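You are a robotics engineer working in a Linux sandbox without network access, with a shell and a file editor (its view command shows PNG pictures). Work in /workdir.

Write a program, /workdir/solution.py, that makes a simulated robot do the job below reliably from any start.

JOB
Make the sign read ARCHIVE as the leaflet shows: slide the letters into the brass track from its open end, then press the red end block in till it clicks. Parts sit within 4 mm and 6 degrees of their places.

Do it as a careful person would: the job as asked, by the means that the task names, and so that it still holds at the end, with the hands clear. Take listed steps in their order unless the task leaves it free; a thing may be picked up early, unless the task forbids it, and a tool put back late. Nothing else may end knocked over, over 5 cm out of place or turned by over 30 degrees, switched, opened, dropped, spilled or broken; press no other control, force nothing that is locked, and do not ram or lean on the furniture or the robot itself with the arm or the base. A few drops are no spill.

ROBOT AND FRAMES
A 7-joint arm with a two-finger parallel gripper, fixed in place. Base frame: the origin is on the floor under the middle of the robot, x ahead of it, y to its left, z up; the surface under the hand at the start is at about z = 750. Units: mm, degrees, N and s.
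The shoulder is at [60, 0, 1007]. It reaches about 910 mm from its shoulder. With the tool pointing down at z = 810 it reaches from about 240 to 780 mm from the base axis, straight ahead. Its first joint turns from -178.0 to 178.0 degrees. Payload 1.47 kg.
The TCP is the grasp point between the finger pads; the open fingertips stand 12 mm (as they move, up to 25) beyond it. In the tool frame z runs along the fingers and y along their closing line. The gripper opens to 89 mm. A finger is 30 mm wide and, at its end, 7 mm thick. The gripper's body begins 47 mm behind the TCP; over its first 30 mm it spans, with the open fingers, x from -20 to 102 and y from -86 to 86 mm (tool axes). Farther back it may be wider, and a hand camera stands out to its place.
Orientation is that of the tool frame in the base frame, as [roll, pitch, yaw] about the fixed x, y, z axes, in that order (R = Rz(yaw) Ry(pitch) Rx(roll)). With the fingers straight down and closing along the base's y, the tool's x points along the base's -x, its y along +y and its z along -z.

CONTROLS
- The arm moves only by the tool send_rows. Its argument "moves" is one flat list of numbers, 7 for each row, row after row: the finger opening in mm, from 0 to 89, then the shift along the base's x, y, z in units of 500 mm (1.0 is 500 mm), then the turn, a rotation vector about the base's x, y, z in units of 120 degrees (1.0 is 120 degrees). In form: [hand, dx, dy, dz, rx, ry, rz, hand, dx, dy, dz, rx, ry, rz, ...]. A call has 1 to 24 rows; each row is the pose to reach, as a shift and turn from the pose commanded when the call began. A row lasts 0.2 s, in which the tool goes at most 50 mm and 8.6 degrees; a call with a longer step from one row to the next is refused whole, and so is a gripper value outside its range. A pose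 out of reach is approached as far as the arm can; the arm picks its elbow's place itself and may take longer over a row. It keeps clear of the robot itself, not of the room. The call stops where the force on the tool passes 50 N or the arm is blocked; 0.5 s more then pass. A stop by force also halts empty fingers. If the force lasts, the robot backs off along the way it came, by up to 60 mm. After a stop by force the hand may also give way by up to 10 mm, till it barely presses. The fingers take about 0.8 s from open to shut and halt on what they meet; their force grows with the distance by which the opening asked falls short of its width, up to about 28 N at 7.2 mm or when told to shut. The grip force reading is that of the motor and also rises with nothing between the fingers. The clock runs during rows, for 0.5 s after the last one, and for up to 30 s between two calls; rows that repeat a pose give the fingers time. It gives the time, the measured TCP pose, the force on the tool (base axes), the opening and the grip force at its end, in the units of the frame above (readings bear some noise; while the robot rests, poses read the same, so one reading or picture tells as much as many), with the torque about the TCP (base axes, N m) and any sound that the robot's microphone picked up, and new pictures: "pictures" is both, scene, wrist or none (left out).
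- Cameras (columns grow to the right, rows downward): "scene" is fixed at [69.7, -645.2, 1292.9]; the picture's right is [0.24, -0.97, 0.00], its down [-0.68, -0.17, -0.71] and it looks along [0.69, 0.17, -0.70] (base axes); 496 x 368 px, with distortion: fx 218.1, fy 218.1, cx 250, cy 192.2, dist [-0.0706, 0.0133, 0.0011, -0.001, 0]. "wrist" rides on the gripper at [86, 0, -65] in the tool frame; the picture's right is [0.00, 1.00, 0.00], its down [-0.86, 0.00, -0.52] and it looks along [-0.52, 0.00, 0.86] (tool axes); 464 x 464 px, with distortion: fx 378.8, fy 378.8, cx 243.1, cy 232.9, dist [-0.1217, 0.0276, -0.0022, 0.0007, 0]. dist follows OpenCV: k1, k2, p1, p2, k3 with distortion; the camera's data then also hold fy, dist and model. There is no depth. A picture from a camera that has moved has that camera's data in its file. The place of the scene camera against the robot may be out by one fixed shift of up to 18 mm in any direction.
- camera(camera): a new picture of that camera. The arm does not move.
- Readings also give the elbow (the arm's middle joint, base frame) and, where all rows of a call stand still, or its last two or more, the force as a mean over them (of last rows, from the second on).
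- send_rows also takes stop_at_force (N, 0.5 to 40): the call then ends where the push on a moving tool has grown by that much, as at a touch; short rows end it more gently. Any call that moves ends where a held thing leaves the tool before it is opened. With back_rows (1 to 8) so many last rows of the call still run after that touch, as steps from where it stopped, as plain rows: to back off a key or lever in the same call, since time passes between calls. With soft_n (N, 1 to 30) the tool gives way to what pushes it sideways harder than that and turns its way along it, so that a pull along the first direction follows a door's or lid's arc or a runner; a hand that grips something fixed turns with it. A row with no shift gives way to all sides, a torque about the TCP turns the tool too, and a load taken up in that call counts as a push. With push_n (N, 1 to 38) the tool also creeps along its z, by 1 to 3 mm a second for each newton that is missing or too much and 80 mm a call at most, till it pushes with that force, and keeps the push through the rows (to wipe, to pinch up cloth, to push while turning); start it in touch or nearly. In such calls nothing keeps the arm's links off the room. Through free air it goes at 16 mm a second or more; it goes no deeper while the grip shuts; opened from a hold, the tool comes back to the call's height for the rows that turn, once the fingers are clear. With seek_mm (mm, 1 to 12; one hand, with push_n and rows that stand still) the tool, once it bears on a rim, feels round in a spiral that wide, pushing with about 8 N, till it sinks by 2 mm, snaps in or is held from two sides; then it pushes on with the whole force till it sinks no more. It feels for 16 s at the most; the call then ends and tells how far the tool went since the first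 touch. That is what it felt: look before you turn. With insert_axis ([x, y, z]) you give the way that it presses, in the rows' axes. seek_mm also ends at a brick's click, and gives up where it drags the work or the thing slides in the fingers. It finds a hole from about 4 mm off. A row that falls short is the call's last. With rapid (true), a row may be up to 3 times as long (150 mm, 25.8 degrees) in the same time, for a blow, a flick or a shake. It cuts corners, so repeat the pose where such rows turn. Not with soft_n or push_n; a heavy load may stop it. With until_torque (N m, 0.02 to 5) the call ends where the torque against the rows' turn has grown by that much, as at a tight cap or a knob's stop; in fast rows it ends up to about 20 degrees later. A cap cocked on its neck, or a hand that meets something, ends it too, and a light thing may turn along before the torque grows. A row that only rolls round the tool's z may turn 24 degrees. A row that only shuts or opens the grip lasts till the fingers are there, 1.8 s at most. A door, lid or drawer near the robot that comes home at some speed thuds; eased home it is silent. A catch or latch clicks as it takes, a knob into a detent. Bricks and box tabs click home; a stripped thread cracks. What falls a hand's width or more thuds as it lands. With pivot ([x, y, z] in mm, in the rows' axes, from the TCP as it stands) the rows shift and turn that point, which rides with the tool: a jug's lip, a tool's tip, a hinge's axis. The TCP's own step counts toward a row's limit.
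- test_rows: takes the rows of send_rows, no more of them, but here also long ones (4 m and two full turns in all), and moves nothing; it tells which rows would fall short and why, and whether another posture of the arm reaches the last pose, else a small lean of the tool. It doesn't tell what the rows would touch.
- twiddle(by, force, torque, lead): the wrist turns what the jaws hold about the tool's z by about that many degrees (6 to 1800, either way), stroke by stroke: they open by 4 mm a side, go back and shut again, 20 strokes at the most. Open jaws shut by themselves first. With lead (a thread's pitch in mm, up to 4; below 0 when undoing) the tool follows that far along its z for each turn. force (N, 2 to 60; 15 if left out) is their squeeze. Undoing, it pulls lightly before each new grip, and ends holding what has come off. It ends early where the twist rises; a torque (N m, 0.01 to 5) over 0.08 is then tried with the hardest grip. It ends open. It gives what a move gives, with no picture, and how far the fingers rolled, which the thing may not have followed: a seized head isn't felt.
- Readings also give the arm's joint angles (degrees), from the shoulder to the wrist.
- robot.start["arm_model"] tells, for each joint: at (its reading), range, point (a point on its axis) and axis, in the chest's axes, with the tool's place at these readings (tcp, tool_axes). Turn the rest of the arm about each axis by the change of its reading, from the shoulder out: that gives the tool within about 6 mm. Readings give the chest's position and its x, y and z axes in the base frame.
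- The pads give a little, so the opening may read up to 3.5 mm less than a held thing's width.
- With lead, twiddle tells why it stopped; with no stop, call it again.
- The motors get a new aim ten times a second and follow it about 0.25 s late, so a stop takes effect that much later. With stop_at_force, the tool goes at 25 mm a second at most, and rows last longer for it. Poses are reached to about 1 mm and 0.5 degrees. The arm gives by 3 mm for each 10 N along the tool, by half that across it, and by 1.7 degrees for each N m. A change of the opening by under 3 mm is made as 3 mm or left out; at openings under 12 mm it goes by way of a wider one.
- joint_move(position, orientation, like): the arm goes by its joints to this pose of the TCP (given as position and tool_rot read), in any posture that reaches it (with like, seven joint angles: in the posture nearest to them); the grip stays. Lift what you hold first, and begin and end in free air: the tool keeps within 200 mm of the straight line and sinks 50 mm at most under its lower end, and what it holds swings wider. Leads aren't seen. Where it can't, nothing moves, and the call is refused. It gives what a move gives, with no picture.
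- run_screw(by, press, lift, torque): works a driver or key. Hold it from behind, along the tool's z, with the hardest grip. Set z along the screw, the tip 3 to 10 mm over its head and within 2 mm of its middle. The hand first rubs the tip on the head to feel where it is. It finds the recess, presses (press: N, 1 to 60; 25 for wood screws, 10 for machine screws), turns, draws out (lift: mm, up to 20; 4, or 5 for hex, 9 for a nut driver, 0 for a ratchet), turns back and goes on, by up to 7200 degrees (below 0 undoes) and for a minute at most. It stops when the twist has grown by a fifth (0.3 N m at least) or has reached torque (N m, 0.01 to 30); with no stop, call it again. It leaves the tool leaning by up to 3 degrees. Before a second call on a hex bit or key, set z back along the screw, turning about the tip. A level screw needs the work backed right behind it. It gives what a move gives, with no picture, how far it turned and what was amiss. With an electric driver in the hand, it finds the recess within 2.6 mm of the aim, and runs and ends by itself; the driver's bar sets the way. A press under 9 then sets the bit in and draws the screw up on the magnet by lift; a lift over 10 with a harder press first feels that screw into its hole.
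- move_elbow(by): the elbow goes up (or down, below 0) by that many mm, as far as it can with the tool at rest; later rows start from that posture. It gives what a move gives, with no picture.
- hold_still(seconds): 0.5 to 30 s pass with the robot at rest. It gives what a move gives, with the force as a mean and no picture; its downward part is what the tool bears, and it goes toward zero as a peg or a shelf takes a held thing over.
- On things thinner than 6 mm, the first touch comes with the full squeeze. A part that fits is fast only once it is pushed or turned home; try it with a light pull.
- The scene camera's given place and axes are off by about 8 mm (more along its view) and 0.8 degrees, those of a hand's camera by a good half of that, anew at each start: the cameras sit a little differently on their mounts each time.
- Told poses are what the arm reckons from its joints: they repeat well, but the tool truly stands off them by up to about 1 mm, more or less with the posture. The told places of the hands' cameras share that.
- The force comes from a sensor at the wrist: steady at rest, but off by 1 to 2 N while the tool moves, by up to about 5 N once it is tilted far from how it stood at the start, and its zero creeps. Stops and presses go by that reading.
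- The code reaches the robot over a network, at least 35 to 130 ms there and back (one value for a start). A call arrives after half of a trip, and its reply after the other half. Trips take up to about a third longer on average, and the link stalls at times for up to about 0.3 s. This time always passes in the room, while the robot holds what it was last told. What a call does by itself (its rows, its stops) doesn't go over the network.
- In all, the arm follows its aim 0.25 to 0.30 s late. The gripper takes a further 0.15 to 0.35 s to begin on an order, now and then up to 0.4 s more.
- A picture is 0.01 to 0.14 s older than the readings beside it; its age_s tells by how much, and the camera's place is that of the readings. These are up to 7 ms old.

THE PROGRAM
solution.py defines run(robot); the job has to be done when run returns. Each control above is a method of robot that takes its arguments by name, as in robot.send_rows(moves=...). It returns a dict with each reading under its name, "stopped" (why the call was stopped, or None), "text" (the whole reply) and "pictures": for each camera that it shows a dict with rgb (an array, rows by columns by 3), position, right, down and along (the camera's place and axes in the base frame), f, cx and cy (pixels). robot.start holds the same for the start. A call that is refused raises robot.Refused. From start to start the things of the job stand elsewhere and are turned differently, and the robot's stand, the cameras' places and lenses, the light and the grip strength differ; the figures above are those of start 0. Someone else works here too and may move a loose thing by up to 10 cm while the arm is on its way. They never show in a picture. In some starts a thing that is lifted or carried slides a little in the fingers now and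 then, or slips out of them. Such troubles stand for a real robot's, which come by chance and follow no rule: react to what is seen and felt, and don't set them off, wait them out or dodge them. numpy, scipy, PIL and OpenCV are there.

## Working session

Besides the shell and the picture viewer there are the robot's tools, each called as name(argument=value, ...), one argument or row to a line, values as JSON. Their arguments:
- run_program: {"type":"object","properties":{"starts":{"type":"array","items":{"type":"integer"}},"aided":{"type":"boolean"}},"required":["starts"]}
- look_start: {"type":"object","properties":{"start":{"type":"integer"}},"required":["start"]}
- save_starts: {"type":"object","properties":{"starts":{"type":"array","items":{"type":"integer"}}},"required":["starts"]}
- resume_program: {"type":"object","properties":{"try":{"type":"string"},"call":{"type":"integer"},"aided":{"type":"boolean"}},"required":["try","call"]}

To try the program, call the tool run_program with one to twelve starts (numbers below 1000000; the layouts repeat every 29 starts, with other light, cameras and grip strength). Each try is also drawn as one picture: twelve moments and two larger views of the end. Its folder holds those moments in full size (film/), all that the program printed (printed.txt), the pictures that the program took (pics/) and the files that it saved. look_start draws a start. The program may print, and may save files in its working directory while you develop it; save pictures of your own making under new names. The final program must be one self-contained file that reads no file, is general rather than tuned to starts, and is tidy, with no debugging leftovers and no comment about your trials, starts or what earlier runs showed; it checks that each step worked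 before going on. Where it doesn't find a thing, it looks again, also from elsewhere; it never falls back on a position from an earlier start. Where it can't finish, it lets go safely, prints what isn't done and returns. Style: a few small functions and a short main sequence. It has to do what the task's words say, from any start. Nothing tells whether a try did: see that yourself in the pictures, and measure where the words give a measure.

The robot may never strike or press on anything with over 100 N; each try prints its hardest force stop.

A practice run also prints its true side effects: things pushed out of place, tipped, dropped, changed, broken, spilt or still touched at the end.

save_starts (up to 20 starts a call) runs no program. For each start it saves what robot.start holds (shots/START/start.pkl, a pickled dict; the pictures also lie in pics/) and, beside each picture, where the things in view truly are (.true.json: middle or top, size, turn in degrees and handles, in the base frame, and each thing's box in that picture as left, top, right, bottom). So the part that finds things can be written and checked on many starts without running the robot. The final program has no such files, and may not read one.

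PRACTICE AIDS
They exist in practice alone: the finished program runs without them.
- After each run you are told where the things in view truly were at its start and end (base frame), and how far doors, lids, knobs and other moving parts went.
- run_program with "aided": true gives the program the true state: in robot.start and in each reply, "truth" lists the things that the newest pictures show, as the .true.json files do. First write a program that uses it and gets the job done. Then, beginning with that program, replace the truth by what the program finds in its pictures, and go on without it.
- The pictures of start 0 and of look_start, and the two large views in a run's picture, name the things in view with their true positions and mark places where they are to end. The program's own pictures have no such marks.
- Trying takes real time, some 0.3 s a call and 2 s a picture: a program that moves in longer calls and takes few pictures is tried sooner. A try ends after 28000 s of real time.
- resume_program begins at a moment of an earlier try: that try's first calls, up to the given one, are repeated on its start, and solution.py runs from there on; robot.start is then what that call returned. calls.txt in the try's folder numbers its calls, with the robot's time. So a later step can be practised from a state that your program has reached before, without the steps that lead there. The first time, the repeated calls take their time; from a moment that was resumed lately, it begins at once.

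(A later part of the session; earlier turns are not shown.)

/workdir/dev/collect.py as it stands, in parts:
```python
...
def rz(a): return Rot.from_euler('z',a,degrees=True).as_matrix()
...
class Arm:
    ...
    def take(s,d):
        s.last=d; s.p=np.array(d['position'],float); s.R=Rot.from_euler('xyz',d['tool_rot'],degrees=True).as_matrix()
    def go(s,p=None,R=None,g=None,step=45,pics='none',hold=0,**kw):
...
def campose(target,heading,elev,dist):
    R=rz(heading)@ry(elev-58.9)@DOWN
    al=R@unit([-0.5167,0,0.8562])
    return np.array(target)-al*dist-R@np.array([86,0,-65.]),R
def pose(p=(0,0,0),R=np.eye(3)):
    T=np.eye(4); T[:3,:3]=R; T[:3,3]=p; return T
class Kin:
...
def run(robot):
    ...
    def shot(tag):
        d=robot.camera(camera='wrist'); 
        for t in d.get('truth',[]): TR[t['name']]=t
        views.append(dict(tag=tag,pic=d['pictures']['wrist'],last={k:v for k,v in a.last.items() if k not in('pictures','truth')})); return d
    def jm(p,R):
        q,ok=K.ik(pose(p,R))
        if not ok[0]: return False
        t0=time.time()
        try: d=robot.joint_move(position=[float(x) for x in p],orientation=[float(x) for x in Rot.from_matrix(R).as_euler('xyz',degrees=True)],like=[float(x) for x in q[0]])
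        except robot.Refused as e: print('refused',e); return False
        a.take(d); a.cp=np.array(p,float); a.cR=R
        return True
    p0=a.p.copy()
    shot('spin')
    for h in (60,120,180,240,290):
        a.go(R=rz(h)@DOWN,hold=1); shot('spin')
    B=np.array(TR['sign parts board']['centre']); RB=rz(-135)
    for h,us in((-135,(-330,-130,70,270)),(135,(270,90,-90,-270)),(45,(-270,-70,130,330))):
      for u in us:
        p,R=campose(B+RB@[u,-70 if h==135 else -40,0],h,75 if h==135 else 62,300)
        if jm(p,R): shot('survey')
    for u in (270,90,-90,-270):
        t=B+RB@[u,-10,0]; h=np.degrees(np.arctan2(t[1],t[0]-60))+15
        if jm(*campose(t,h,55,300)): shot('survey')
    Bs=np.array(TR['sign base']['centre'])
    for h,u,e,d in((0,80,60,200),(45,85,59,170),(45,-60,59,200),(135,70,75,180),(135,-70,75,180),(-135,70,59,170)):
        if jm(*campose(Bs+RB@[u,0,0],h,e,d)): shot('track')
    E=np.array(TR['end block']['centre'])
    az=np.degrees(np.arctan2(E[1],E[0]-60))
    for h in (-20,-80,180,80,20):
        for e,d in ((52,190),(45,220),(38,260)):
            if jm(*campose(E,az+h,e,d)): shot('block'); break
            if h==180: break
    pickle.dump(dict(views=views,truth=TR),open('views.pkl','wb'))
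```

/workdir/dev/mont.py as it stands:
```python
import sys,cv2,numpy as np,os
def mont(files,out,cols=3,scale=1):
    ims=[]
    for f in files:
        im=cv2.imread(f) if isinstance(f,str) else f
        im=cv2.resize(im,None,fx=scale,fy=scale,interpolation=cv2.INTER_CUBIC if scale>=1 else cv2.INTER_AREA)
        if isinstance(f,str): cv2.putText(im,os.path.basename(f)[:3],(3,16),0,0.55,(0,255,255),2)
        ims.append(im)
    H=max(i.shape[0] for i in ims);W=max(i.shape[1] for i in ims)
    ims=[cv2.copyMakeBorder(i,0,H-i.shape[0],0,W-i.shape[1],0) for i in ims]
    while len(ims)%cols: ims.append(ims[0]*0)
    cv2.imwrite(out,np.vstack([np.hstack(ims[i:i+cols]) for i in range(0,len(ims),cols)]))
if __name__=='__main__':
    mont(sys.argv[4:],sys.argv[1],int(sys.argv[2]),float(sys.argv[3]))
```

View /workdir/pics/a.png

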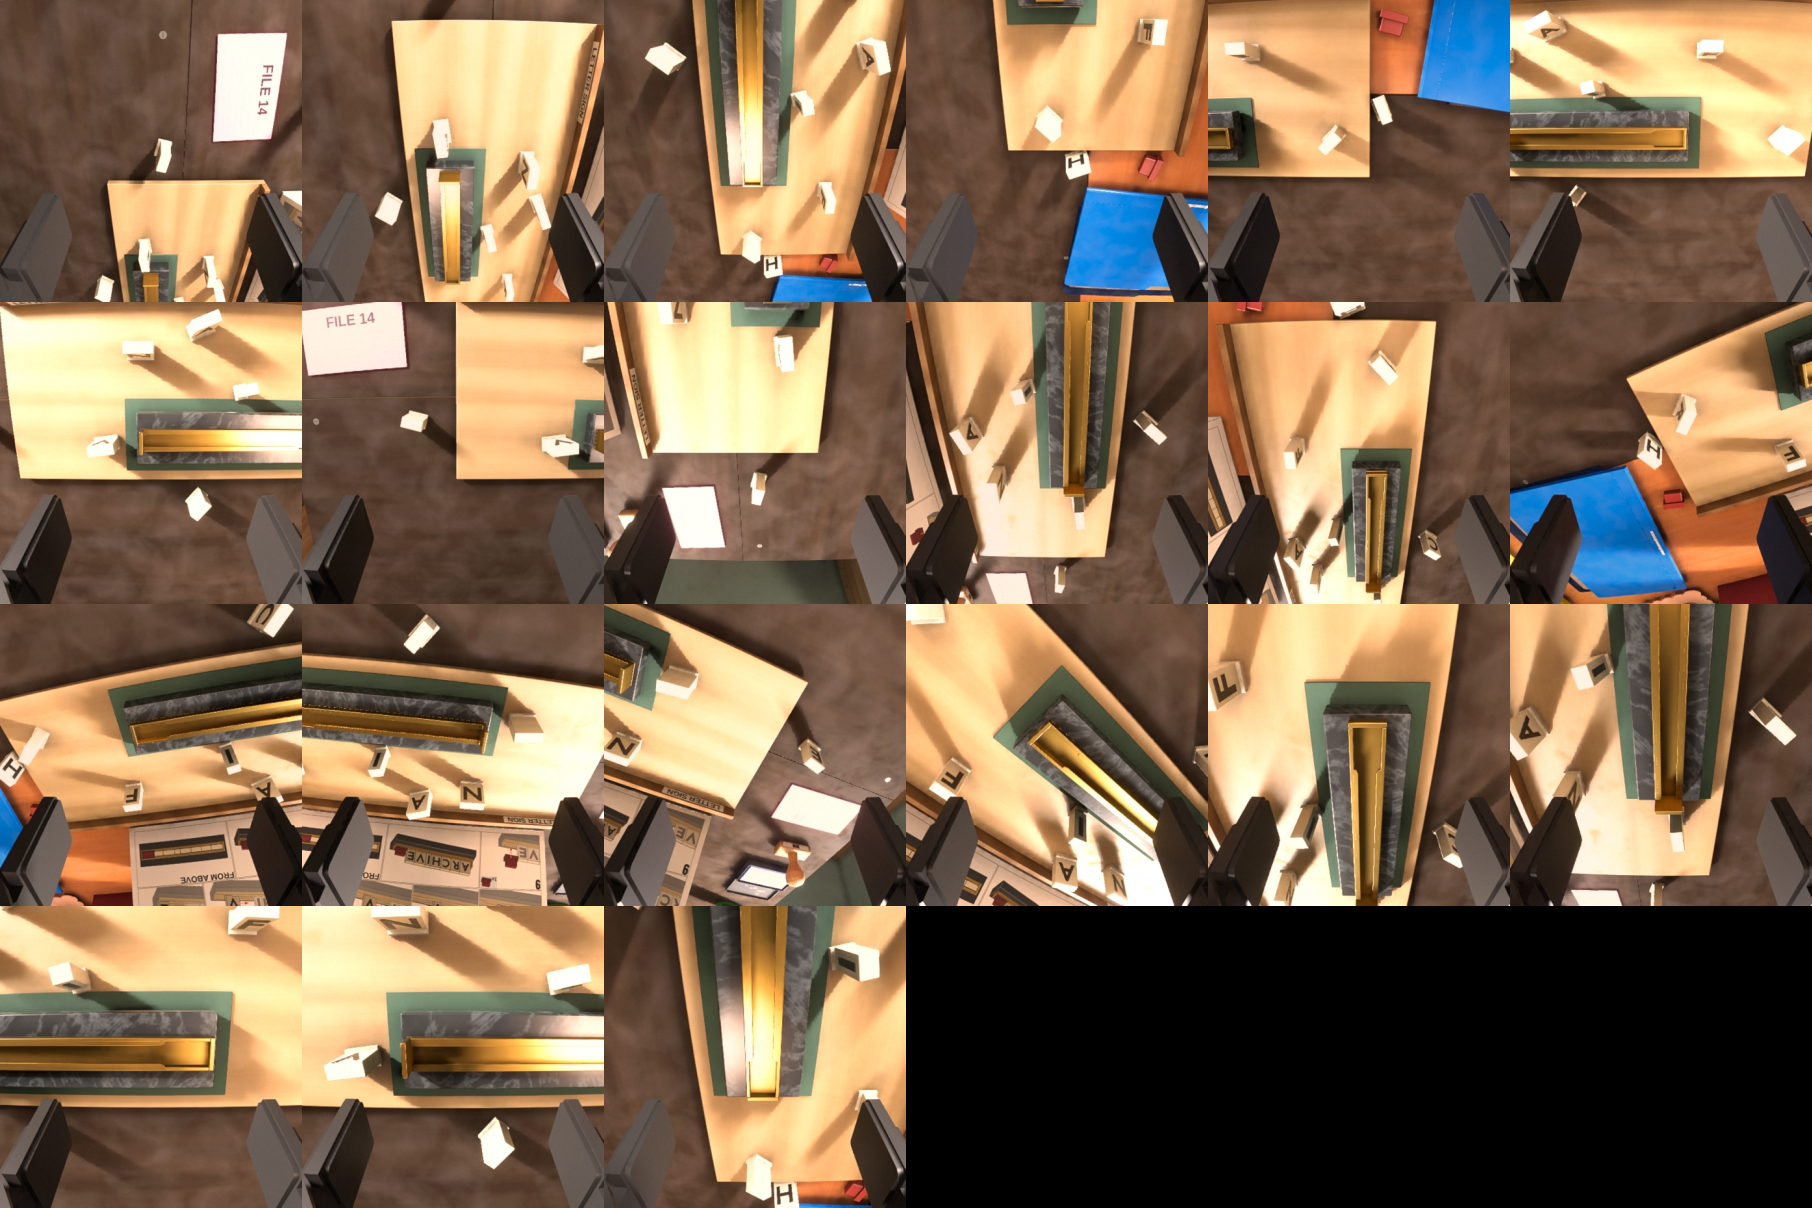

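```bash
cd /workdir; python3 - <<'E'
s=open('solution.py').read()
s=s.replace("print('no ik',p); ","").replace("print(shot('spin')['text'])","shot('spin')")
s=s.replace("print('jm',d['t'],np.round(q[0]),np.round(np.array(d['joint angles'])-q[0],1),np.round(a.p-p,1),round(time.time()-t0,1),d['stopped']); ","")
s=s.replace("""    for h in (-110,-170,70,10):
        if jm(*campose(E,h,52,190)): shot('block')""","""    az=np.degrees(np.arctan2(E[1],E[0]-60))
    for h in (-20,-80,180,80,20):
        for e,d in ((52,190),(45,220),(38,260)):
            if jm(*campose(E,az+h,e,d)): shot('block'); break
            if h==180: break""")
open('solution.py','w').write(s); open('dev/collect.py','w').write(s)
E
tail -12 solution.py
```

```text
        t=B+RB@[u,-10,0]; h=np.degrees(np.arctan2(t[1],t[0]-60))+15
        if jm(*campose(t,h,55,300)): shot('survey')
    Bs=np.array(TR['sign base']['centre'])
    for h,u,e,d in((0,80,60,200),(45,85,59,170),(45,-60,59,200),(135,70,75,180),(135,-70,75,180),(-135,70,59,170)):
        if jm(*campose(Bs+RB@[u,0,0],h,e,d)): shot('track')
    E=np.array(TR['end block']['centre'])
    az=np.degrees(np.arctan2(E[1],E[0]-60))
    for h in (-20,-80,180,80,20):
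        for e,d in ((52,190),(45,220),(38,260)):
            if jm(*campose(E,az+h,e,d)): shot('block'); break
            if h==180: break
    pickle.dump(dict(views=views,truth=TR),open('views.pkl','wb'))
```

run_program(
  starts=[0,2,6,9,12,14,20,22,23,24,26,17],
  aided=true,
)

```text
start 0: the program ran to its end; ended at 67 s after 65 calls; force stops 0; side effects: none; picture: runs/006_start0/film.png
truly, at the start (base frame, mm): letter a tile middle [484.0, -421.0, 782.0], turned -135.0 degrees; letter r tile middle [188.0, -616.0, 763.0], turned -148.0 degrees; letter c tile middle [465.0, -188.0, 770.0], turned 71.0 degrees; letter h tile middle [185.0, -518.0, 782.0], turned 161.0 degrees; letter i tile middle [439.0, -449.0, 782.0], turned -141.0 degrees; letter v tile middle [524.0, -180.0, 782.0], turned -166.0 degrees; letter e tile middle [617.0, -347.0, 782.0], turned 6.0 degrees; end block middle [320.0, -546.0, 770.0], turned 114.0 degrees; sign base middle [398.0, -370.0, 785.0], turned -135.0 degrees; letter n tile middle [545.0, -361.0, 782.0], turned -135.0 degrees; sign parts board middle [435.0, -407.0, 764.0], turned -135.0 degrees; letter f tile middle [371.0, -534.0, 782.0], turned -135.0 degrees; sign leaflet middle [614.0, -548.0, 883.0], turned -133.0 degrees
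truly, at the end (base frame, mm): letter r tile middle [188.0, -616.0, 763.0], turned -148.0 degrees; letter h tile middle [185.0, -518.0, 782.0], turned 161.0 degrees; letter i tile middle [439.0, -449.0, 782.0], turned -141.0 degrees; end block middle [320.0, -546.0, 770.0], turned 114.0 degrees; letter f tile middle [371.0, -534.0, 782.0], turned -135.0 degrees; sign base middle [398.0, -370.0, 785.0], turned -135.0 degrees; sign parts board middle [435.0, -407.0, 764.0], turned -135.0 degrees; sign leaflet middle [614.0, -548.0, 883.0], turned -133.0 degrees; white-clipped folder middle [213.0, -842.0, 763.0], turned -143.0 degrees; white-clipped folder cover middle [199.0, -846.0, 766.0], turned to -0.0 degrees (shut 0.0, open 182.0); manila folder cover middle [181.0, -846.0, 759.0], turned to -0.0 degrees (shut 0.0, open 182.0); navy folder middle [175.0, -860.0, 752.0], turned -142.0 degrees; navy folder cover middle [162.0, -866.0, 754.0], turned to -0.0 degrees (shut 0.0, open 182.0); document envelope middle [573.0, -832.0, 935.0], turned -133.0 degrees; document envelope middle [591.0, -849.0, 930.0], turned -133.0 degrees; magazine file middle [603.0, -860.0, 942.0], turned -133.0 degrees
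truly, parts that move: white-clipped folder cover turns from 0 (shut) to 182 (open) degrees: -0 at the start, -0 to -0 on the way, -0 at the end; manila folder cover turns from 0 (shut) to 182 (open) degrees: -0 at the start, -0 to -0 on the way, -0 at the end; navy folder cover turns from 0 (shut) to 182 (open) degrees: -0 at the start, -0 to -0 on the way, -0 at the end

start 2: the program ran to its end; ended at 68 s after 57 calls; force stops 0; side effects: none; picture: runs/006_start2/film.png
truly, at the start (base frame, mm): letter a tile middle [327.0, -600.0, 782.0], turned 58.0 degrees; letter r tile middle [17.0, -742.0, 770.0], turned -17.0 degrees; letter c tile middle [114.0, -519.0, 758.0], turned -115.0 degrees; letter h tile middle [160.0, -659.0, 782.0], turned 1.0 degrees; letter i tile middle [315.0, -537.0, 782.0], turned 86.0 degrees; letter v tile middle [329.0, -312.0, 770.0], turned 147.0 degrees; letter e tile middle [447.0, -351.0, 782.0], turned -122.0 degrees; end block middle [118.0, -807.0, 758.0], turned -17.0 degrees; sign base middle [257.0, -511.0, 785.0], turned -135.0 degrees; letter n tile middle [403.0, -502.0, 782.0], turned -135.0 degrees; sign parts board middle [293.0, -548.0, 764.0], turned -135.0 degrees
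truly, at the end (base frame, mm): letter a tile middle [327.0, -600.0, 782.0], turned 58.0 degrees; letter r tile middle [17.0, -742.0, 770.0], turned -17.0 degrees; letter c tile middle [114.0, -519.0, 758.0], turned -115.0 degrees; letter h tile middle [160.0, -659.0, 782.0], turned 1.0 degrees; letter i tile middle [315.0, -537.0, 782.0], turned 86.0 degrees; letter v tile middle [329.0, -312.0, 770.0], turned 147.0 degrees; letter e tile middle [447.0, -351.0, 782.0], turned -122.0 degrees; end block middle [118.0, -807.0, 758.0], turned -17.0 degrees; letter f tile middle [230.0, -675.0, 782.0], turned -135.0 degrees; white-clipped folder middle [71.0, -983.0, 763.0], turned -143.0 degrees; white-clipped folder cover middle [58.0, -987.0, 766.0], turned to -0.0 degrees (shut 0.0, open 182.0); manila folder cover middle [39.0, -987.0, 759.0], turned to -0.0 degrees (shut 0.0, open 182.0); navy folder middle [33.0, -1002.0, 752.0], turned -142.0 degrees; navy folder cover middle [21.0, -1008.0, 754.0], turned to -0.0 degrees (shut 0.0, open 182.0); sign parts board middle [293.0, -548.0, 764.0], turned -135.0 degrees; sign base middle [257.0, -511.0, 785.0], turned -135.0 degrees
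truly, parts that move: stationery drawer slides from 0 (shut) to 270 (open) mm: 0 at the start, 0 to 0 on the way, 0 at the end; white-clipped folder cover turns from 0 (shut) to 182 (open) degrees: -0 at the start, -0 to -0 on the way, -0 at the end; manila folder cover turns from 0 (shut) to 182 (open) degrees: -0 at the start, -0 to -0 on the way, -0 at the end; navy folder cover turns from 0 (shut) to 182 (open) degrees: -0 at the start, -0 to -0 on the way, -0 at the end

start 6: the program ran to its end; ended at 65 s after 57 calls; force stops 0; side effects: none; picture: runs/006_start6/film.png
truly, at the start (base frame, mm): letter a tile middle [471.0, -544.0, 782.0], turned -158.0 degrees; letter r tile middle [171.0, -712.0, 770.0], turned -70.0 degrees; letter c tile middle [434.0, -285.0, 763.0], turned 126.0 degrees; letter h tile middle [188.0, -627.0, 782.0], turned 93.0 degrees; letter i tile middle [418.0, -578.0, 782.0], turned -173.0 degrees; letter v tile middle [382.0, -315.0, 758.0], turned -165.0 degrees; letter e tile middle [588.0, -365.0, 782.0], turned -24.0 degrees; end block middle [309.0, -712.0, 770.0], turned 119.0 degrees; sign base middle [363.0, -476.0, 785.0], turned -135.0 degrees; sign parts board middle [400.0, -513.0, 764.0], turned -135.0 degrees; letter n tile middle [509.0, -467.0, 782.0], turned -135.0 degrees; letter f tile middle [336.0, -640.0, 782.0], turned -135.0 degrees
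truly, at the end (base frame, mm): letter r tile middle [171.0, -712.0, 770.0], turned -70.0 degrees; letter h tile middle [188.0, -627.0, 782.0], turned 93.0 degrees; letter e tile middle [588.0, -365.0, 782.0], turned -24.0 degrees; end block middle [309.0, -712.0, 770.0], turned 119.0 degrees; letter f tile middle [336.0, -640.0, 782.0], turned -135.0 degrees; sign parts board middle [400.0, -513.0, 764.0], turned -135.0 degrees; sign base middle [363.0, -476.0, 785.0], turned -135.0 degrees; sign leaflet middle [549.0, -692.0, 883.0], turned -134.0 degrees; white-clipped folder middle [178.0, -948.0, 763.0], turned -143.0 degrees; white-clipped folder cover middle [164.0, -952.0, 766.0], turned to -0.0 degrees (shut 0.0, open 182.0); navy folder middle [139.0, -966.0, 752.0], turned -142.0 degrees; letter n tile middle [509.0, -467.0, 782.0], turned -135.0 degrees; magazine file middle [567.0, -966.0, 942.0], turned -133.0 degrees
truly, parts that move: white-clipped folder cover turns from 0 (shut) to 182 (open) degrees: -0 at the start, -0 to -0 on the way, -0 at the end; manila folder cover turns from 0 (shut) to 182 (open) degrees: -0 at the start, -0 to -0 on the way, -0 at the end; navy folder cover turns from 0 (shut) to 182 (open) degrees: -0 at the start, -0 to -0 on the way, -0 at the end

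start 9: the program crashed; ended at 12 s after 11 calls; force stops 0; side effects: none; picture: runs/006_start9/film.png
truly, at the start (base frame, mm): letter a tile middle [499.0, -516.0, 782.0], turned 6.0 degrees; letter r tile middle [291.0, -600.0, 782.0], turned -65.0 degrees; letter c tile middle [359.0, -397.0, 758.0], turned 34.0 degrees; letter h tile middle [255.0, -631.0, 782.0], turned 6.0 degrees; letter i tile middle [447.0, -541.0, 783.0], turned -28.0 degrees; letter v tile middle [505.0, -267.0, 770.0], turned -4.0 degrees; letter e tile middle [692.0, -266.0, 770.0], turned 129.0 degrees; end block middle [340.0, -673.0, 770.0], turned 34.0 degrees
truly, at the end (base frame, mm): letter a tile middle [499.0, -516.0, 782.0], turned 6.0 degrees; letter r tile middle [291.0, -600.0, 782.0], turned -65.0 degrees; letter c tile middle [359.0, -397.0, 758.0], turned 34.0 degrees; letter h tile middle [255.0, -631.0, 782.0], turned 6.0 degrees; letter i tile middle [447.0, -541.0, 783.0], turned -28.0 degrees; letter v tile middle [505.0, -267.0, 770.0], turned -4.0 degrees; letter e tile middle [692.0, -266.0, 770.0], turned 129.0 degrees; end block middle [340.0, -673.0, 770.0], turned 34.0 degrees
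Traceback (most recent call last):
  File "solution.py", line 79, in run
    B=np.array(TR['sign parts board']['centre']); RB=rz(-135)
               ~~^^^^^^^^^^^^^^^^^^^^
KeyError: 'sign parts board'

start 12: the program ran to its end; ended at 70 s after 61 calls; force stops 0; side effects: none; picture: runs/006_start12/film.png
truly, at the start (base frame, mm): letter a tile middle [429.0, -493.0, 782.0], turned -168.0 degrees; letter r tile middle [231.0, -596.0, 782.0], turned -49.0 degrees; letter c tile middle [417.0, -250.0, 770.0], turned 71.0 degrees; letter h tile middle [111.0, -664.0, 770.0], turned -86.0 degrees; letter i tile middle [357.0, -532.0, 782.0], turned 32.0 degrees; letter v tile middle [266.0, -356.0, 758.0], turned -162.0 degrees; letter e tile middle [556.0, -266.0, 770.0], turned -43.0 degrees; end block middle [221.0, -698.0, 770.0], turned 125.0 degrees; sign base middle [327.0, -440.0, 785.0], turned -135.0 degrees; sign parts board middle [364.0, -477.0, 764.0], turned -135.0 degrees; letter f tile middle [301.0, -605.0, 782.0], turned -135.0 degrees
truly, at the end (base frame, mm): letter a tile middle [429.0, -493.0, 782.0], turned -168.0 degrees; letter r tile middle [231.0, -596.0, 782.0], turned -49.0 degrees; letter c tile middle [417.0, -250.0, 770.0], turned 71.0 degrees; letter h tile middle [111.0, -664.0, 770.0], turned -86.0 degrees; letter i tile middle [357.0, -532.0, 782.0], turned 32.0 degrees; letter v tile middle [266.0, -356.0, 758.0], turned -162.0 degrees; letter e tile middle [556.0, -266.0, 770.0], turned -43.0 degrees; end block middle [221.0, -698.0, 770.0], turned 125.0 degrees; letter f tile middle [301.0, -605.0, 782.0], turned -135.0 degrees; white-clipped folder middle [142.0, -896.0, 763.0],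 turned -143.0 degrees; white-clipped folder cover middle [128.0, -901.0, 766.0], turned to -0.0 degrees (shut 0.0, open 182.0); manila folder cover middle [110.0, -900.0, 759.0], turned to -0.0 degrees (shut 0.0, open 182.0); navy folder middle [104.0, -915.0, 752.0], turned -142.0 degrees; sign parts board middle [364.0, -477.0, 764.0], turned -135.0 degrees; sign base middle [327.0, -440.0, 785.0], turned -135.0 degrees; navy folder cover middle [91.0, -921.0, 754.0], turned to -0.0 degrees (shut 0.0, open 182.0)
truly, parts that move: white-clipped folder cover turns from 0 (shut) to 182 (open) degrees: -0 at the start, -0 to -0 on the way, -0 at the end; manila folder cover turns from 0 (shut) to 182 (open) degrees: -0 at the start, -0 to -0 on the way, -0 at the end; navy folder cover turns from 0 (shut) to 182 (open) degrees: -0 at the start, -0 to -0 on the way, -0 at the end

start 14: the program crashed; ended at 13 s after 11 calls; force stops 0; side effects: none; picture: runs/006_start14/film.png
truly, at the start (base frame, mm): letter a tile middle [414.0, -554.0, 782.0], turned 45.0 degrees; letter r tile middle [107.0, -634.0, 770.0], turned -67.0 degrees; letter c tile middle [201.0, -462.0, 770.0], turned -135.0 degrees; letter h tile middle [185.0, -528.0, 782.0], turned 21.0 degrees; letter i tile middle [367.0, -481.0, 782.0], turned 69.0 degrees; letter v tile middle [330.0, -313.0, 770.0], turned -115.0 degrees; letter e tile middle [555.0, -261.0, 770.0], turned 152.0 degrees; end block middle [182.0, -728.0, 762.0], turned 90.0 degrees
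truly, at the end (base frame, mm): letter a tile middle [414.0, -554.0, 782.0], turned 45.0 degrees; letter r tile middle [107.0, -634.0, 770.0], turned -67.0 degrees; letter c tile middle [201.0, -462.0, 770.0], turned -135.0 degrees; letter h tile middle [185.0, -528.0, 782.0], turned 21.0 degrees; letter i tile middle [367.0, -481.0, 782.0], turned 69.0 degrees; letter v tile middle [330.0, -313.0, 770.0], turned -115.0 degrees; letter e tile middle [555.0, -261.0, 770.0], turned 152.0 degrees; end block middle [182.0, -728.0, 762.0], turned 90.0 degrees
Traceback (most recent call last):
  File "solution.py", line 79, in run
    B=np.array(TR['sign parts board']['centre']); RB=rz(-135)
               ~~^^^^^^^^^^^^^^^^^^^^
KeyError: 'sign parts board'

start 20: the program ran to its end; ended at 68 s after 63 calls; force stops 0; side effects: none; picture: runs/006_start20/film.png
truly, at the start (base frame, mm): letter a tile middle [406.0, -455.0, 782.0], turned -71.0 degrees; letter r tile middle [137.0, -612.0, 763.0], turned -125.0 degrees; letter c tile middle [401.0, -227.0, 770.0], turned 178.0 degrees; letter h tile middle [207.0, -593.0, 782.0], turned -161.0 degrees; letter i tile middle [378.0, -494.0, 782.0], turned -41.0 degrees; letter v tile middle [430.0, -198.0, 758.0], turned -111.0 degrees; letter e tile middle [605.0, -310.0, 782.0], turned -14.0 degrees; end block middle [190.0, -677.0, 758.0], turned 15.0 degrees; letter n tile middle [509.0, -396.0, 782.0], turned -135.0 degrees; sign base middle [363.0, -405.0, 785.0], turned -135.0 degrees; sign parts board middle [400.0, -442.0, 764.0], turned -135.0 degrees; index card middle [728.0, -205.0, 751.0], turned -132.0 degrees
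truly, at the end (base frame, mm): letter a tile middle [406.0, -455.0, 782.0], turned -71.0 degrees; letter r tile middle [137.0, -612.0, 763.0], turned -125.0 degrees; letter c tile middle [401.0, -227.0, 770.0], turned 178.0 degrees; letter h tile middle [207.0, -593.0, 782.0], turned -161.0 degrees; letter i tile middle [378.0, -494.0, 782.0], turned -41.0 degrees; letter v tile middle [430.0, -198.0, 758.0], turned -111.0 degrees; letter e tile middle [605.0, -310.0, 782.0], turned -14.0 degrees; end block middle [190.0, -677.0, 758.0], turned 15.0 degrees; white-clipped folder middle [178.0, -877.0, 763.0], turned -143.0 degrees; white-clipped folder cover middle [164.0, -881.0, 766.0], turned to -0.0 degrees (shut 0.0, open 182.0); navy folder middle [139.0, -896.0, 752.0], turned -142.0 degrees; navy folder cover middle [127.0, -901.0, 754.0], turned to -0.0 degrees (shut 0.0, open 182.0); sign base middle [363.0, -405.0, 785.0], turned -135.0 degrees; sign parts board middle [400.0, -442.0, 764.0], turned -135.0 degrees; sign leaflet middle [539.0, -622.0, 883.0], turned -135.0 degrees; letter n tile middle [509.0, -396.0, 782.0], turned -135.0 degrees
truly, parts that move: white-clipped folder cover turns from 0 (shut) to 182 (open) degrees: -0 at the start, -0 to -0 on the way, -0 at the end; manila folder cover turns from 0 (shut) to 182 (open) degrees: -0 at the start, -0 to -0 on the way, -0 at the end; navy folder cover turns from 0 (shut) to 182 (open) degrees: -0 at the start, -0 to -0 on the way, -0 at the end

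start 22: the program ran to its end; ended at 68 s after 55 calls; force stops 0; side effects: none; picture: runs/006_start22/film.png
truly, at the start (base frame, mm): letter a tile middle [418.0, -610.0, 782.0], turned -134.0 degrees; letter r tile middle [153.0, -711.0, 782.0], turned -59.0 degrees; letter c tile middle [341.0, -350.0, 763.0], turned 147.0 degrees; letter h tile middle [54.0, -772.0, 764.0], turned -125.0 degrees; letter i tile middle [336.0, -586.0, 782.0], turned 163.0 degrees; letter v tile middle [462.0, -377.0, 782.0], turned -135.0 degrees; letter e tile middle [303.0, -656.0, 782.0], turned -97.0 degrees; letter n tile middle [439.0, -537.0, 782.0], turned -135.0 degrees; index card middle [658.0, -346.0, 751.0], turned -132.0 degrees; sign base middle [292.0, -547.0, 785.0], turned -135.0 degrees; sign parts board middle [329.0, -583.0, 764.0], turned -135.0 degrees; rubber stamp middle [735.0, -410.0, 789.0], turned -130.0 degrees; stationery drawer middle [222.0, -363.0, 637.0], slid to 0.0 (shut 0.0, open 270.0)
truly, at the end (base frame, mm): letter a tile middle [418.0, -610.0, 782.0], turned -134.0 degrees; letter r tile middle [153.0, -711.0, 782.0], turned -59.0 degrees; letter c tile middle [341.0, -350.0, 763.0], turned 147.0 degrees; letter h tile middle [54.0, -772.0, 764.0], turned -125.0 degrees; letter i tile middle [336.0, -586.0, 782.0], turned 163.0 degrees; letter v tile middle [462.0, -377.0, 782.0], turned -135.0 degrees; letter e tile middle [303.0, -656.0, 782.0], turned -97.0 degrees; end block middle [279.0, -752.0, 770.0], turned 34.0 degrees; letter f tile middle [265.0, -711.0, 782.0], turned -135.0 degrees; sign parts board middle [329.0, -583.0, 764.0], turned -135.0 degrees; sign base middle [292.0, -547.0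, 785.0], turned -135.0 degrees; sign leaflet middle [475.0, -769.0, 883.0], turned -133.0 degrees; letter n tile middle [439.0, -537.0, 782.0], turned -135.0 degrees; white-clipped folder middle [107.0, -1018.0, 763.0], turned -143.0 degrees; white-clipped folder cover middle [93.0, -1023.0, 766.0], turned to -0.0 degrees (shut 0.0, open 182.0); document envelope middle [467.0, -1009.0, 935.0], turned -133.0 degrees
truly, parts that move: stationery drawer slides from 0 (shut) to 270 (open) mm: 0 at the start, 0 to 0 on the way, 0 at the end; white-clipped folder cover turns from 0 (shut) to 182 (open) degrees: -0 at the start, -0 to -0 on the way, -0 at the end; navy folder cover turns from 0 (shut) to 182 (open) degrees: -0 at the start, -0 to -0 on the way, -0 at the end; manila folder cover turns from 0 (shut) to 182 (open) degrees: -0 at the start, -0 to -0 on the way, -0 at the end

start 23: the program ran to its end; ended at 63 s after 53 calls; force stops 0; side effects: none; picture: runs/006_start23/film.png
truly, at the start (base frame, mm): letter a tile middle [470.0, -570.0, 782.0], turned 11.0 degrees; letter r tile middle [170.0, -687.0, 782.0], turned 33.0 degrees; letter c tile middle [388.0, -398.0, 770.0], turned -90.0 degrees; letter h tile middle [151.0, -777.0, 770.0], turned -2.0 degrees; letter i tile middle [394.0, -607.0, 782.0], turned -163.0 degrees; letter v tile middle [474.0, -437.0, 782.0], turned 79.0 degrees; letter e tile middle [556.0, -421.0, 782.0], turned 169.0 degrees; end block middle [295.0, -814.0, 770.0], turned 45.0 degrees; sign base middle [363.0, -547.0, 785.0], turned -135.0 degrees; sign parts board middle [400.0, -583.0, 764.0], turned -135.0 degrees; stationery drawer middle [292.0, -363.0, 637.0], slid to 0.0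 (shut 0.0, open 270.0)
truly, at the end (base frame, mm): letter r tile middle [170.0, -687.0, 782.0], turned 33.0 degrees; letter h tile middle [151.0, -777.0, 770.0], turned -2.0 degrees; end block middle [295.0, -814.0, 770.0], turned 45.0 degrees; letter f tile middle [336.0, -711.0, 782.0], turned -135.0 degrees; sign base middle [363.0, -547.0, 785.0], turned -135.0 degrees; sign parts board middle [400.0, -583.0, 764.0], turned -135.0 degrees; white-clipped folder middle [207.0, -1003.0, 763.0], turned -137.0 degrees; white-clipped folder cover middle [194.0, -1009.0, 766.0], turned to -0.0 degrees (shut 0.0, open 182.0); manila folder cover middle [175.0, -1011.0, 759.0], turned to -0.0 degrees (shut 0.0, open 182.0); navy folder middle [171.0, -1026.0, 752.0], turned -136.0 degrees; navy folder cover middle [159.0, -1033.0, 754.0], turned to -0.0 degrees (shut 0.0, open 182.0); sign leaflet middle [582.0, -714.0, 883.0], turned -135.0 degrees
truly, parts that move: stationery drawer slides from 0 (shut) to 270 (open) mm: 0 at the start, 0 to 0 on the way, 0 at the end; white-clipped folder cover turns from 0 (shut) to 182 (open) degrees: -0 at the start, -0 to -0 on the way, -0 at the end; navy folder cover turns from 0 (shut) to 182 (open) degrees: -0 at the start, -0 to -0 on the way, -0 at the end; manila folder cover turns from 0 (shut) to 182 (open) degrees: -0 at the start, -0 to -0 on the way, -0 at the end

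start 24: the program crashed; ended at 12 s after 11 calls; force stops 0; side effects: none; picture: runs/006_start24/film.png
truly, at the start (base frame, mm): letter a tile middle [460.0, -568.0, 782.0], turned -99.0 degrees; letter r tile middle [112.0, -731.0, 770.0], turned 6.0 degrees; letter c tile middle [364.0, -333.0, 763.0], turned -52.0 degrees; letter h tile middle [185.0, -712.0, 782.0], turned -1.0 degrees; letter i tile middle [357.0, -619.0, 782.0], turned -135.0 degrees; letter v tile middle [435.0, -264.0, 758.0], turned -169.0 degrees; letter e tile middle [601.0, -331.0, 758.0], turned -32.0 degrees; end block middle [335.0, -640.0, 770.0], turned -44.0 degrees
truly, at the end (base frame, mm): letter a tile middle [460.0, -568.0, 782.0], turned -99.0 degrees; letter r tile middle [112.0, -731.0, 770.0], turned 6.0 degrees; letter c tile middle [364.0, -333.0, 763.0], turned -52.0 degrees; letter h tile middle [185.0, -712.0, 782.0], turned -1.0 degrees; letter i tile middle [357.0, -619.0, 782.0], turned -135.0 degrees; letter v tile middle [435.0, -264.0, 758.0], turned -169.0 degrees; letter e tile middle [601.0, -331.0, 758.0], turned -32.0 degrees; end block middle [335.0, -640.0, 770.0], turned -44.0 degrees
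Traceback (most recent call last):
  File "solution.py", line 79, in run
    B=np.array(TR['sign parts board']['centre']); RB=rz(-135)
               ~~^^^^^^^^^^^^^^^^^^^^
KeyError: 'sign parts board'

start 26: the program crashed; ended at 7 s after 11 calls; force stops 0; side effects: none; picture: runs/006_start26/film.png
truly, at the start (base frame, mm): letter a tile middle [470.0, -484.0, 782.0], turned -111.0 degrees; letter r tile middle [72.0, -633.0, 763.0], turned 33.0 degrees; letter c tile middle [332.0, -300.0, 758.0], turned 64.0 degrees; letter h tile middle [225.0, -574.0, 782.0], turned -76.0 degrees; letter i tile middle [376.0, -530.0, 782.0], turned 136.0 degrees; letter v tile middle [446.0, -321.0, 782.0], turned 46.0 degrees; letter e tile middle [576.0, -372.0, 782.0], turned 153.0 degrees; end block middle [129.0, -717.0, 759.0], turned -63.0 degrees; index card middle [693.0, -240.0, 751.0], turned -132.0 degrees
truly, at the end (base frame, mm): letter a tile middle [470.0, -484.0, 782.0], turned -111.0 degrees; letter r tile middle [72.0, -633.0, 763.0], turned 33.0 degrees; letter c tile middle [332.0, -300.0, 758.0], turned 64.0 degrees; letter h tile middle [225.0, -574.0, 782.0], turned -76.0 degrees; letter i tile middle [376.0, -530.0, 782.0], turned 136.0 degrees; letter v tile middle [446.0, -321.0, 782.0], turned 46.0 degrees; letter e tile middle [576.0, -372.0, 782.0], turned 153.0 degrees; end block middle [129.0, -717.0, 759.0], turned -63.0 degrees; index card middle [693.0, -240.0, 751.0], turned -132.0 degrees
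Traceback (most recent call last):
  File "solution.py", line 79, in run
    B=np.array(TR['sign parts board']['centre']); RB=rz(-135)
               ~~^^^^^^^^^^^^^^^^^^^^
KeyError: 'sign parts board'

start 17: the program crashed; ended at 7 s after 11 calls; force stops 0; side effects: none; picture: runs/006_start17/film.png
truly, at the start (base frame, mm): letter a tile middle [471.0, -400.0, 782.0], turned 124.0 degrees; letter r tile middle [204.0, -494.0, 782.0], turned -91.0 degrees; letter c tile middle [292.0, -357.0, 770.0], turned -101.0 degrees; letter h tile middle [154.0, -552.0, 770.0], turned 117.0 degrees; letter i tile middle [440.0, -452.0, 782.0], turned -117.0 degrees; letter v tile middle [521.0, -189.0, 782.0], turned 70.0 degrees; letter e tile middle [712.0, -246.0, 762.0], turned -16.0 degrees; end block middle [344.0, -684.0, 758.0], turned -92.0 degrees; index card middle [764.0, -170.0, 751.0], turned -132.0 degrees; letter n tile middle [545.0, -361.0, 782.0], turned -135.0 degrees
truly, at the end (base frame, mm): letter a tile middle [471.0, -400.0, 782.0], turned 124.0 degrees; letter r tile middle [204.0, -494.0, 782.0], turned -91.0 degrees; letter c tile middle [292.0, -357.0, 770.0], turned -101.0 degrees; letter h tile middle [154.0, -552.0, 770.0], turned 117.0 degrees; letter i tile middle [440.0, -452.0, 782.0], turned -117.0 degrees; letter v tile middle [521.0, -189.0, 782.0], turned 70.0 degrees; letter e tile middle [712.0, -246.0, 762.0], turned -16.0 degrees; end block middle [344.0, -684.0, 758.0], turned -92.0 degrees; index card middle [764.0, -170.0, 751.0], turned -132.0 degrees; letter n tile middle [545.0, -361.0, 782.0], turned -135.0 degrees
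Traceback (most recent call last):
  File "solution.py", line 79, in run
    B=np.array(TR['sign parts board']['centre']); RB=rz(-135)
               ~~^^^^^^^^^^^^^^^^^^^^
KeyError: 'sign parts board'
```

```bash
cd /workdir
cat > dev/geo.py <<'E'
import numpy as np, cv2, pickle, glob
from scipy.spatial.transform import Rotation as Rot
from scipy.optimize import least_squares
exec(open('/workdir/dev/mot.py').read()); exec(open('/workdir/dev/kin.py').read())
DS={int(p.split('start')[1].split('/')[0]):p for p in sorted(glob.glob('/workdir/runs/00[56]_start*/views.pkl'))}
def load(s): return pickle.load(open(DS[s],'rb'))
def cam(v,d):
    p=v['pic']; R=np.array([p['right'],p['down'],p['along']]).T
    return p['position']+R@d[:3], R@Rot.from_rotvec(d[3:6],degrees=True).as_matrix()
def proj(v,P,d):
    p=v['pic']; c,R=cam(v,d); X=(P-c)@R; z=np.maximum(X[...,2],1); x=np.clip(X[...,0]/z,-1.2,1.2); y=np.clip(X[...,1]/z,-1.2,1.2)
    k1,k2,p1,p2,k3=p['dist']; r=x*x+y*y; g=1+k1*r+k2*r*r
    return np.stack([p['f']*(x*g+2*p1*x*y+p2*(r+2*x*x))+p['cx'],p['fy']*(y*g+p1*(r+2*y*y)+2*p2*x*y)+p['cy']],-1)
def ortho(v,T,xs,ys,z,d):
    X,Y=np.meshgrid(xs,ys); P=np.stack([X,Y,X*0+z],-1)@T[:3,:3].T+T[:3,3]
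    return cv2.remap(v['pic']['rgb'],proj(v,P,d).astype(np.float32),None,cv2.INTER_CUBIC)
def edges(v,P,D,d,rng):
    a=proj(v,P,d); t=proj(v,P+D,d)-a; t/=np.linalg.norm(t,axis=1)[:,None]+1e-9; n=t[:,::-1]*[1,-1]
    s=np.arange(-rng,rng+.01,.5); m=(a[:,None]+s[None,:,None]*n[:,None]).astype(np.float32)
    im=cv2.GaussianBlur(v['pic']['rgb'].astype(np.float32)**GAM/255**(GAM-1),(0,0),.8)
    pr=cv2.remap(im,m,None,cv2.INTER_CUBIC); g=np.linalg.norm(pr[:,4:]-pr[:,:-4],axis=2)/2; s=s[2:-2]
    k=g[:,1:-1].argmax(1)+1; i=np.arange(len(k)); l,c,r=g[i,k-1],g[i,k],g[i,k+1]
    o=s[k]+.5*np.clip(.5*(l-r)/(l-2*c+r-1e-9),-1,1)
    ok=(a>rng+2).all(1)&(a<462-rng).all(1)&(c>8)&~((a[:,1]>285)&((a[:,0]<135)|(a[:,0]>345)))
    return a+o[:,None]*n,n,ok
GAM=1
def rect(x0,x1,y0,y1,z,n=(60,24),sides=(0,1,2,3)):
    P=[];D=[]
    for k in sides:
        t=np.linspace(.02,.98,n[k//2])
        if k<2: P.append(np.c_[x0+(x1-x0)*t,t*0+(y0,y1)[k],t*0+z]); D.append(np.tile([1,0,0],(len(t),1)))
        else: P.append(np.c_[t*0+(x0,x1)[k-2],y0+(y1-y0)*t,t*0+z]); D.append(np.tile([0,1,0],(len(t),1)))
    return np.vstack(P),np.vstack(D)
def tf(T,P): return P@T[:3,:3].T+T[:3,3]
E
cat > dev/g1.py <<'E'
from geo import *
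D=load(11); B=np.array(D['truth']['sign base']['centre']); T=pose([B[0],B[1],0],rz(-135))
V=[v for v in D['views'] if v['tag']=='survey']
xs=np.arange(-150,150,.5); ys=np.arange(70,-70,-.5)
ims=[]
for v in [V[1],V[4],V[5],V[8],V[11],V[12]]:
    im=ortho(v,T,xs,ys,762,np.zeros(6))
    for x in (-130,130): cv2.line(im,(int((x+150)*2),0),(int((x+150)*2),280),(255,0,0))
    for y in (-45,45): cv2.line(im,(0,int((70-y)*2)),(600,int((70-y)*2)),(255,0,0))
    ims.append(im[:,:,::-1])
from mont import mont
mont(ims,'/workdir/pics/a.png',2,1)
E
cd dev; python3 g1.py
```

```text
(no output)
```

View /workdir/pics/a.png

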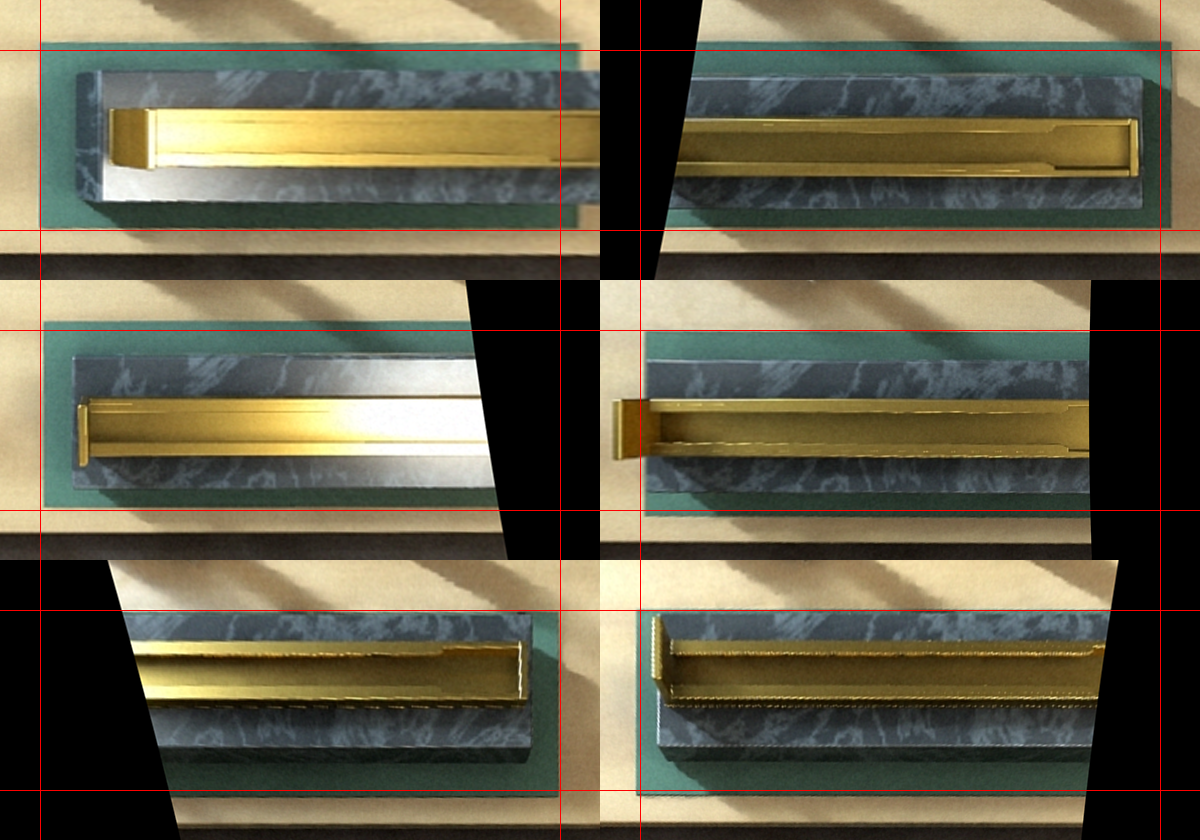

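```bash
cd /workdir/dev; cat >> geo.py <<'E'
def hits(c,P,lo,hi):
    d=c-P; d=np.where(abs(d)<1e-9,1e-9,d); a=(np.array(lo)-P)/d; b=(np.array(hi)-P)/d
    t0=np.minimum(a,b).max(-1); t1=np.maximum(a,b).min(-1); return (t1>np.maximum(t0,0))&(t0<1)
E
cat > g2.py <<'E'
from geo import *
import geo,sys
geo.GAM=float(sys.argv[1])
out={}
for s in DS:
    D=load(s); B=np.array(D['truth']['sign base']['centre']); V=[v for v in D['views'] if v['tag']!='spin']
    x=np.array([0,0,0,0,0,0,B[0],B[1],-135,132.5,46.])
    def model(x):
        T=pose([x[6],x[7],0],rz(x[8])); P,Dr=rect(-x[9],x[9],-x[10],x[10],762.6); return T,P,Dr
    for rng in (16,8,4,3):
        T,P,Dr=model(x); obs=[]
        for v in V:
            m,n,ok=edges(v,tf(T,P),Dr@T[:3,:3].T,x,rng); c=tf(np.linalg.inv(T),cam(v,x)[0])
            g=rng*.6; ok&=~hits(c,P,(-115-g,-30-g,763),(115+g,30+g,779))&~hits(c,P,(-115-g,-15-g,763),(-105,15+g,807))
            obs.append((v,m[ok],n[ok],ok))
        def res(x,split=False):
            T,P,Dr=model(x); r=[((proj(v,tf(T,P[ok]),x)-m)*n).sum(1) for v,m,n,ok in obs]
            return r if split else np.concatenate(r)
        x=least_squares(res,x,loss='cauchy',f_scale=rng/4).x
    r=res(x); print(s,x.round(2),B,'mad',np.median(abs(r)).round(2),len(r)); out[s]=x
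pickle.dump(out,open('cal.pkl','wb'))
E
sed -i 's/^DS=/np.set_printoptions(suppress=True,linewidth=200)\nDS=/' geo.py; python3 g2.py 1;  python3 g2.py 2.2
```

```text
11 [  -2.44    0.53    9.47   -0.21    0.04   -0.01  397.74 -512.49 -135.02  130.16   45.07] [ 398. -511.  785.] mad 0.25 1856
13 [  -1.07    2.32   -4.74   -0.37    0.22   -0.14  287.77 -471.56 -134.97  130.07   51.21] [ 292. -476.  785.] mad 0.21 1937
0 [   3.64    0.6   -12.75    0.28   -0.74   -0.08  393.25 -364.91 -134.96  130.26   51.49] [ 398. -370.  785.] mad 0.19 2211
12 [  -6.31   -0.5    -4.49    0.04    0.03    0.33  327.29 -440.42 -135.03  130.05   45.18] [ 327. -440.  785.] mad 0.23 1988
2 [   1.42   -0.68   -3.01   -0.35   -0.21   -0.1   256.4  -510.86 -135.07  130.     45.01] [ 257. -511.  785.] mad 0.18 1982
20 [   0.3     4.87    0.88    0.35   -0.06   -0.08  363.18 -405.75 -135.02  130.3    45.18] [ 363. -405.  785.] mad 0.18 2036
22 [   1.36    2.56    1.23    0.14   -0.      0.19  291.84 -547.39 -135.01  130.1    45.12] [ 292. -547.  785.] mad 0.2 1976
23 [   1.02    0.2     6.69   -0.35    0.2     0.24  363.19 -546.89 -134.87  130.2    45.16] [ 363. -547.  785.] mad 0.15 1752
6 [  -0.91    1.66   13.77   -0.32    0.3    -0.14  362.3  -476.01 -135.11  130.07   45.06] [ 363. -476.  785.] mad 0.2 1880
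11 [  -2.47    0.51    9.37   -0.22    0.05   -0.    397.73 -512.48 -135.02  130.24   45.17] [ 398. -511.  785.] mad 0.26 1845
13 [  -0.99    2.19   -4.82   -0.39    0.2    -0.14  287.88 -471.67 -134.97  130.15   51.17] [ 292. -476.  785.] mad 0.23 1922
0 [   3.66    0.44  -12.68    0.25   -0.75   -0.09  393.49 -365.08 -134.98  130.46   51.41] [ 398. -370.  785.] mad 0.18 2218
12 [  -6.33   -0.44   -4.53    0.06    0.04    0.33  327.3  -440.41 -135.03  130.15   45.32] [ 327. -440.  785.] mad 0.22 1989
2 [   1.43   -0.62   -3.08   -0.34   -0.22   -0.1   256.42 -510.83 -135.07  130.14   45.17] [ 257. -511.  785.] mad 0.19 1977
20 [   0.28    4.88    0.87    0.36   -0.05   -0.08  363.18 -405.75 -135.02  130.36   45.24] [ 363. -405.  785.] mad 0.17 2020
22 [   1.34    2.58    1.22    0.14    0.      0.19  291.85 -547.38 -135.01  130.17   45.2 ] [ 292. -547.  785.] mad 0.19 1952
23 [   0.99    0.24    6.6    -0.34    0.21    0.25  363.19 -546.88 -134.87  130.31   45.28] [ 363. -547.  785.] mad 0.16 1743
6 [  -0.98    1.67   13.77   -0.31    0.32   -0.13  362.33 -475.99 -135.11  130.25   45.26] [ 363. -476.  785.] mad 0.19 1847
```

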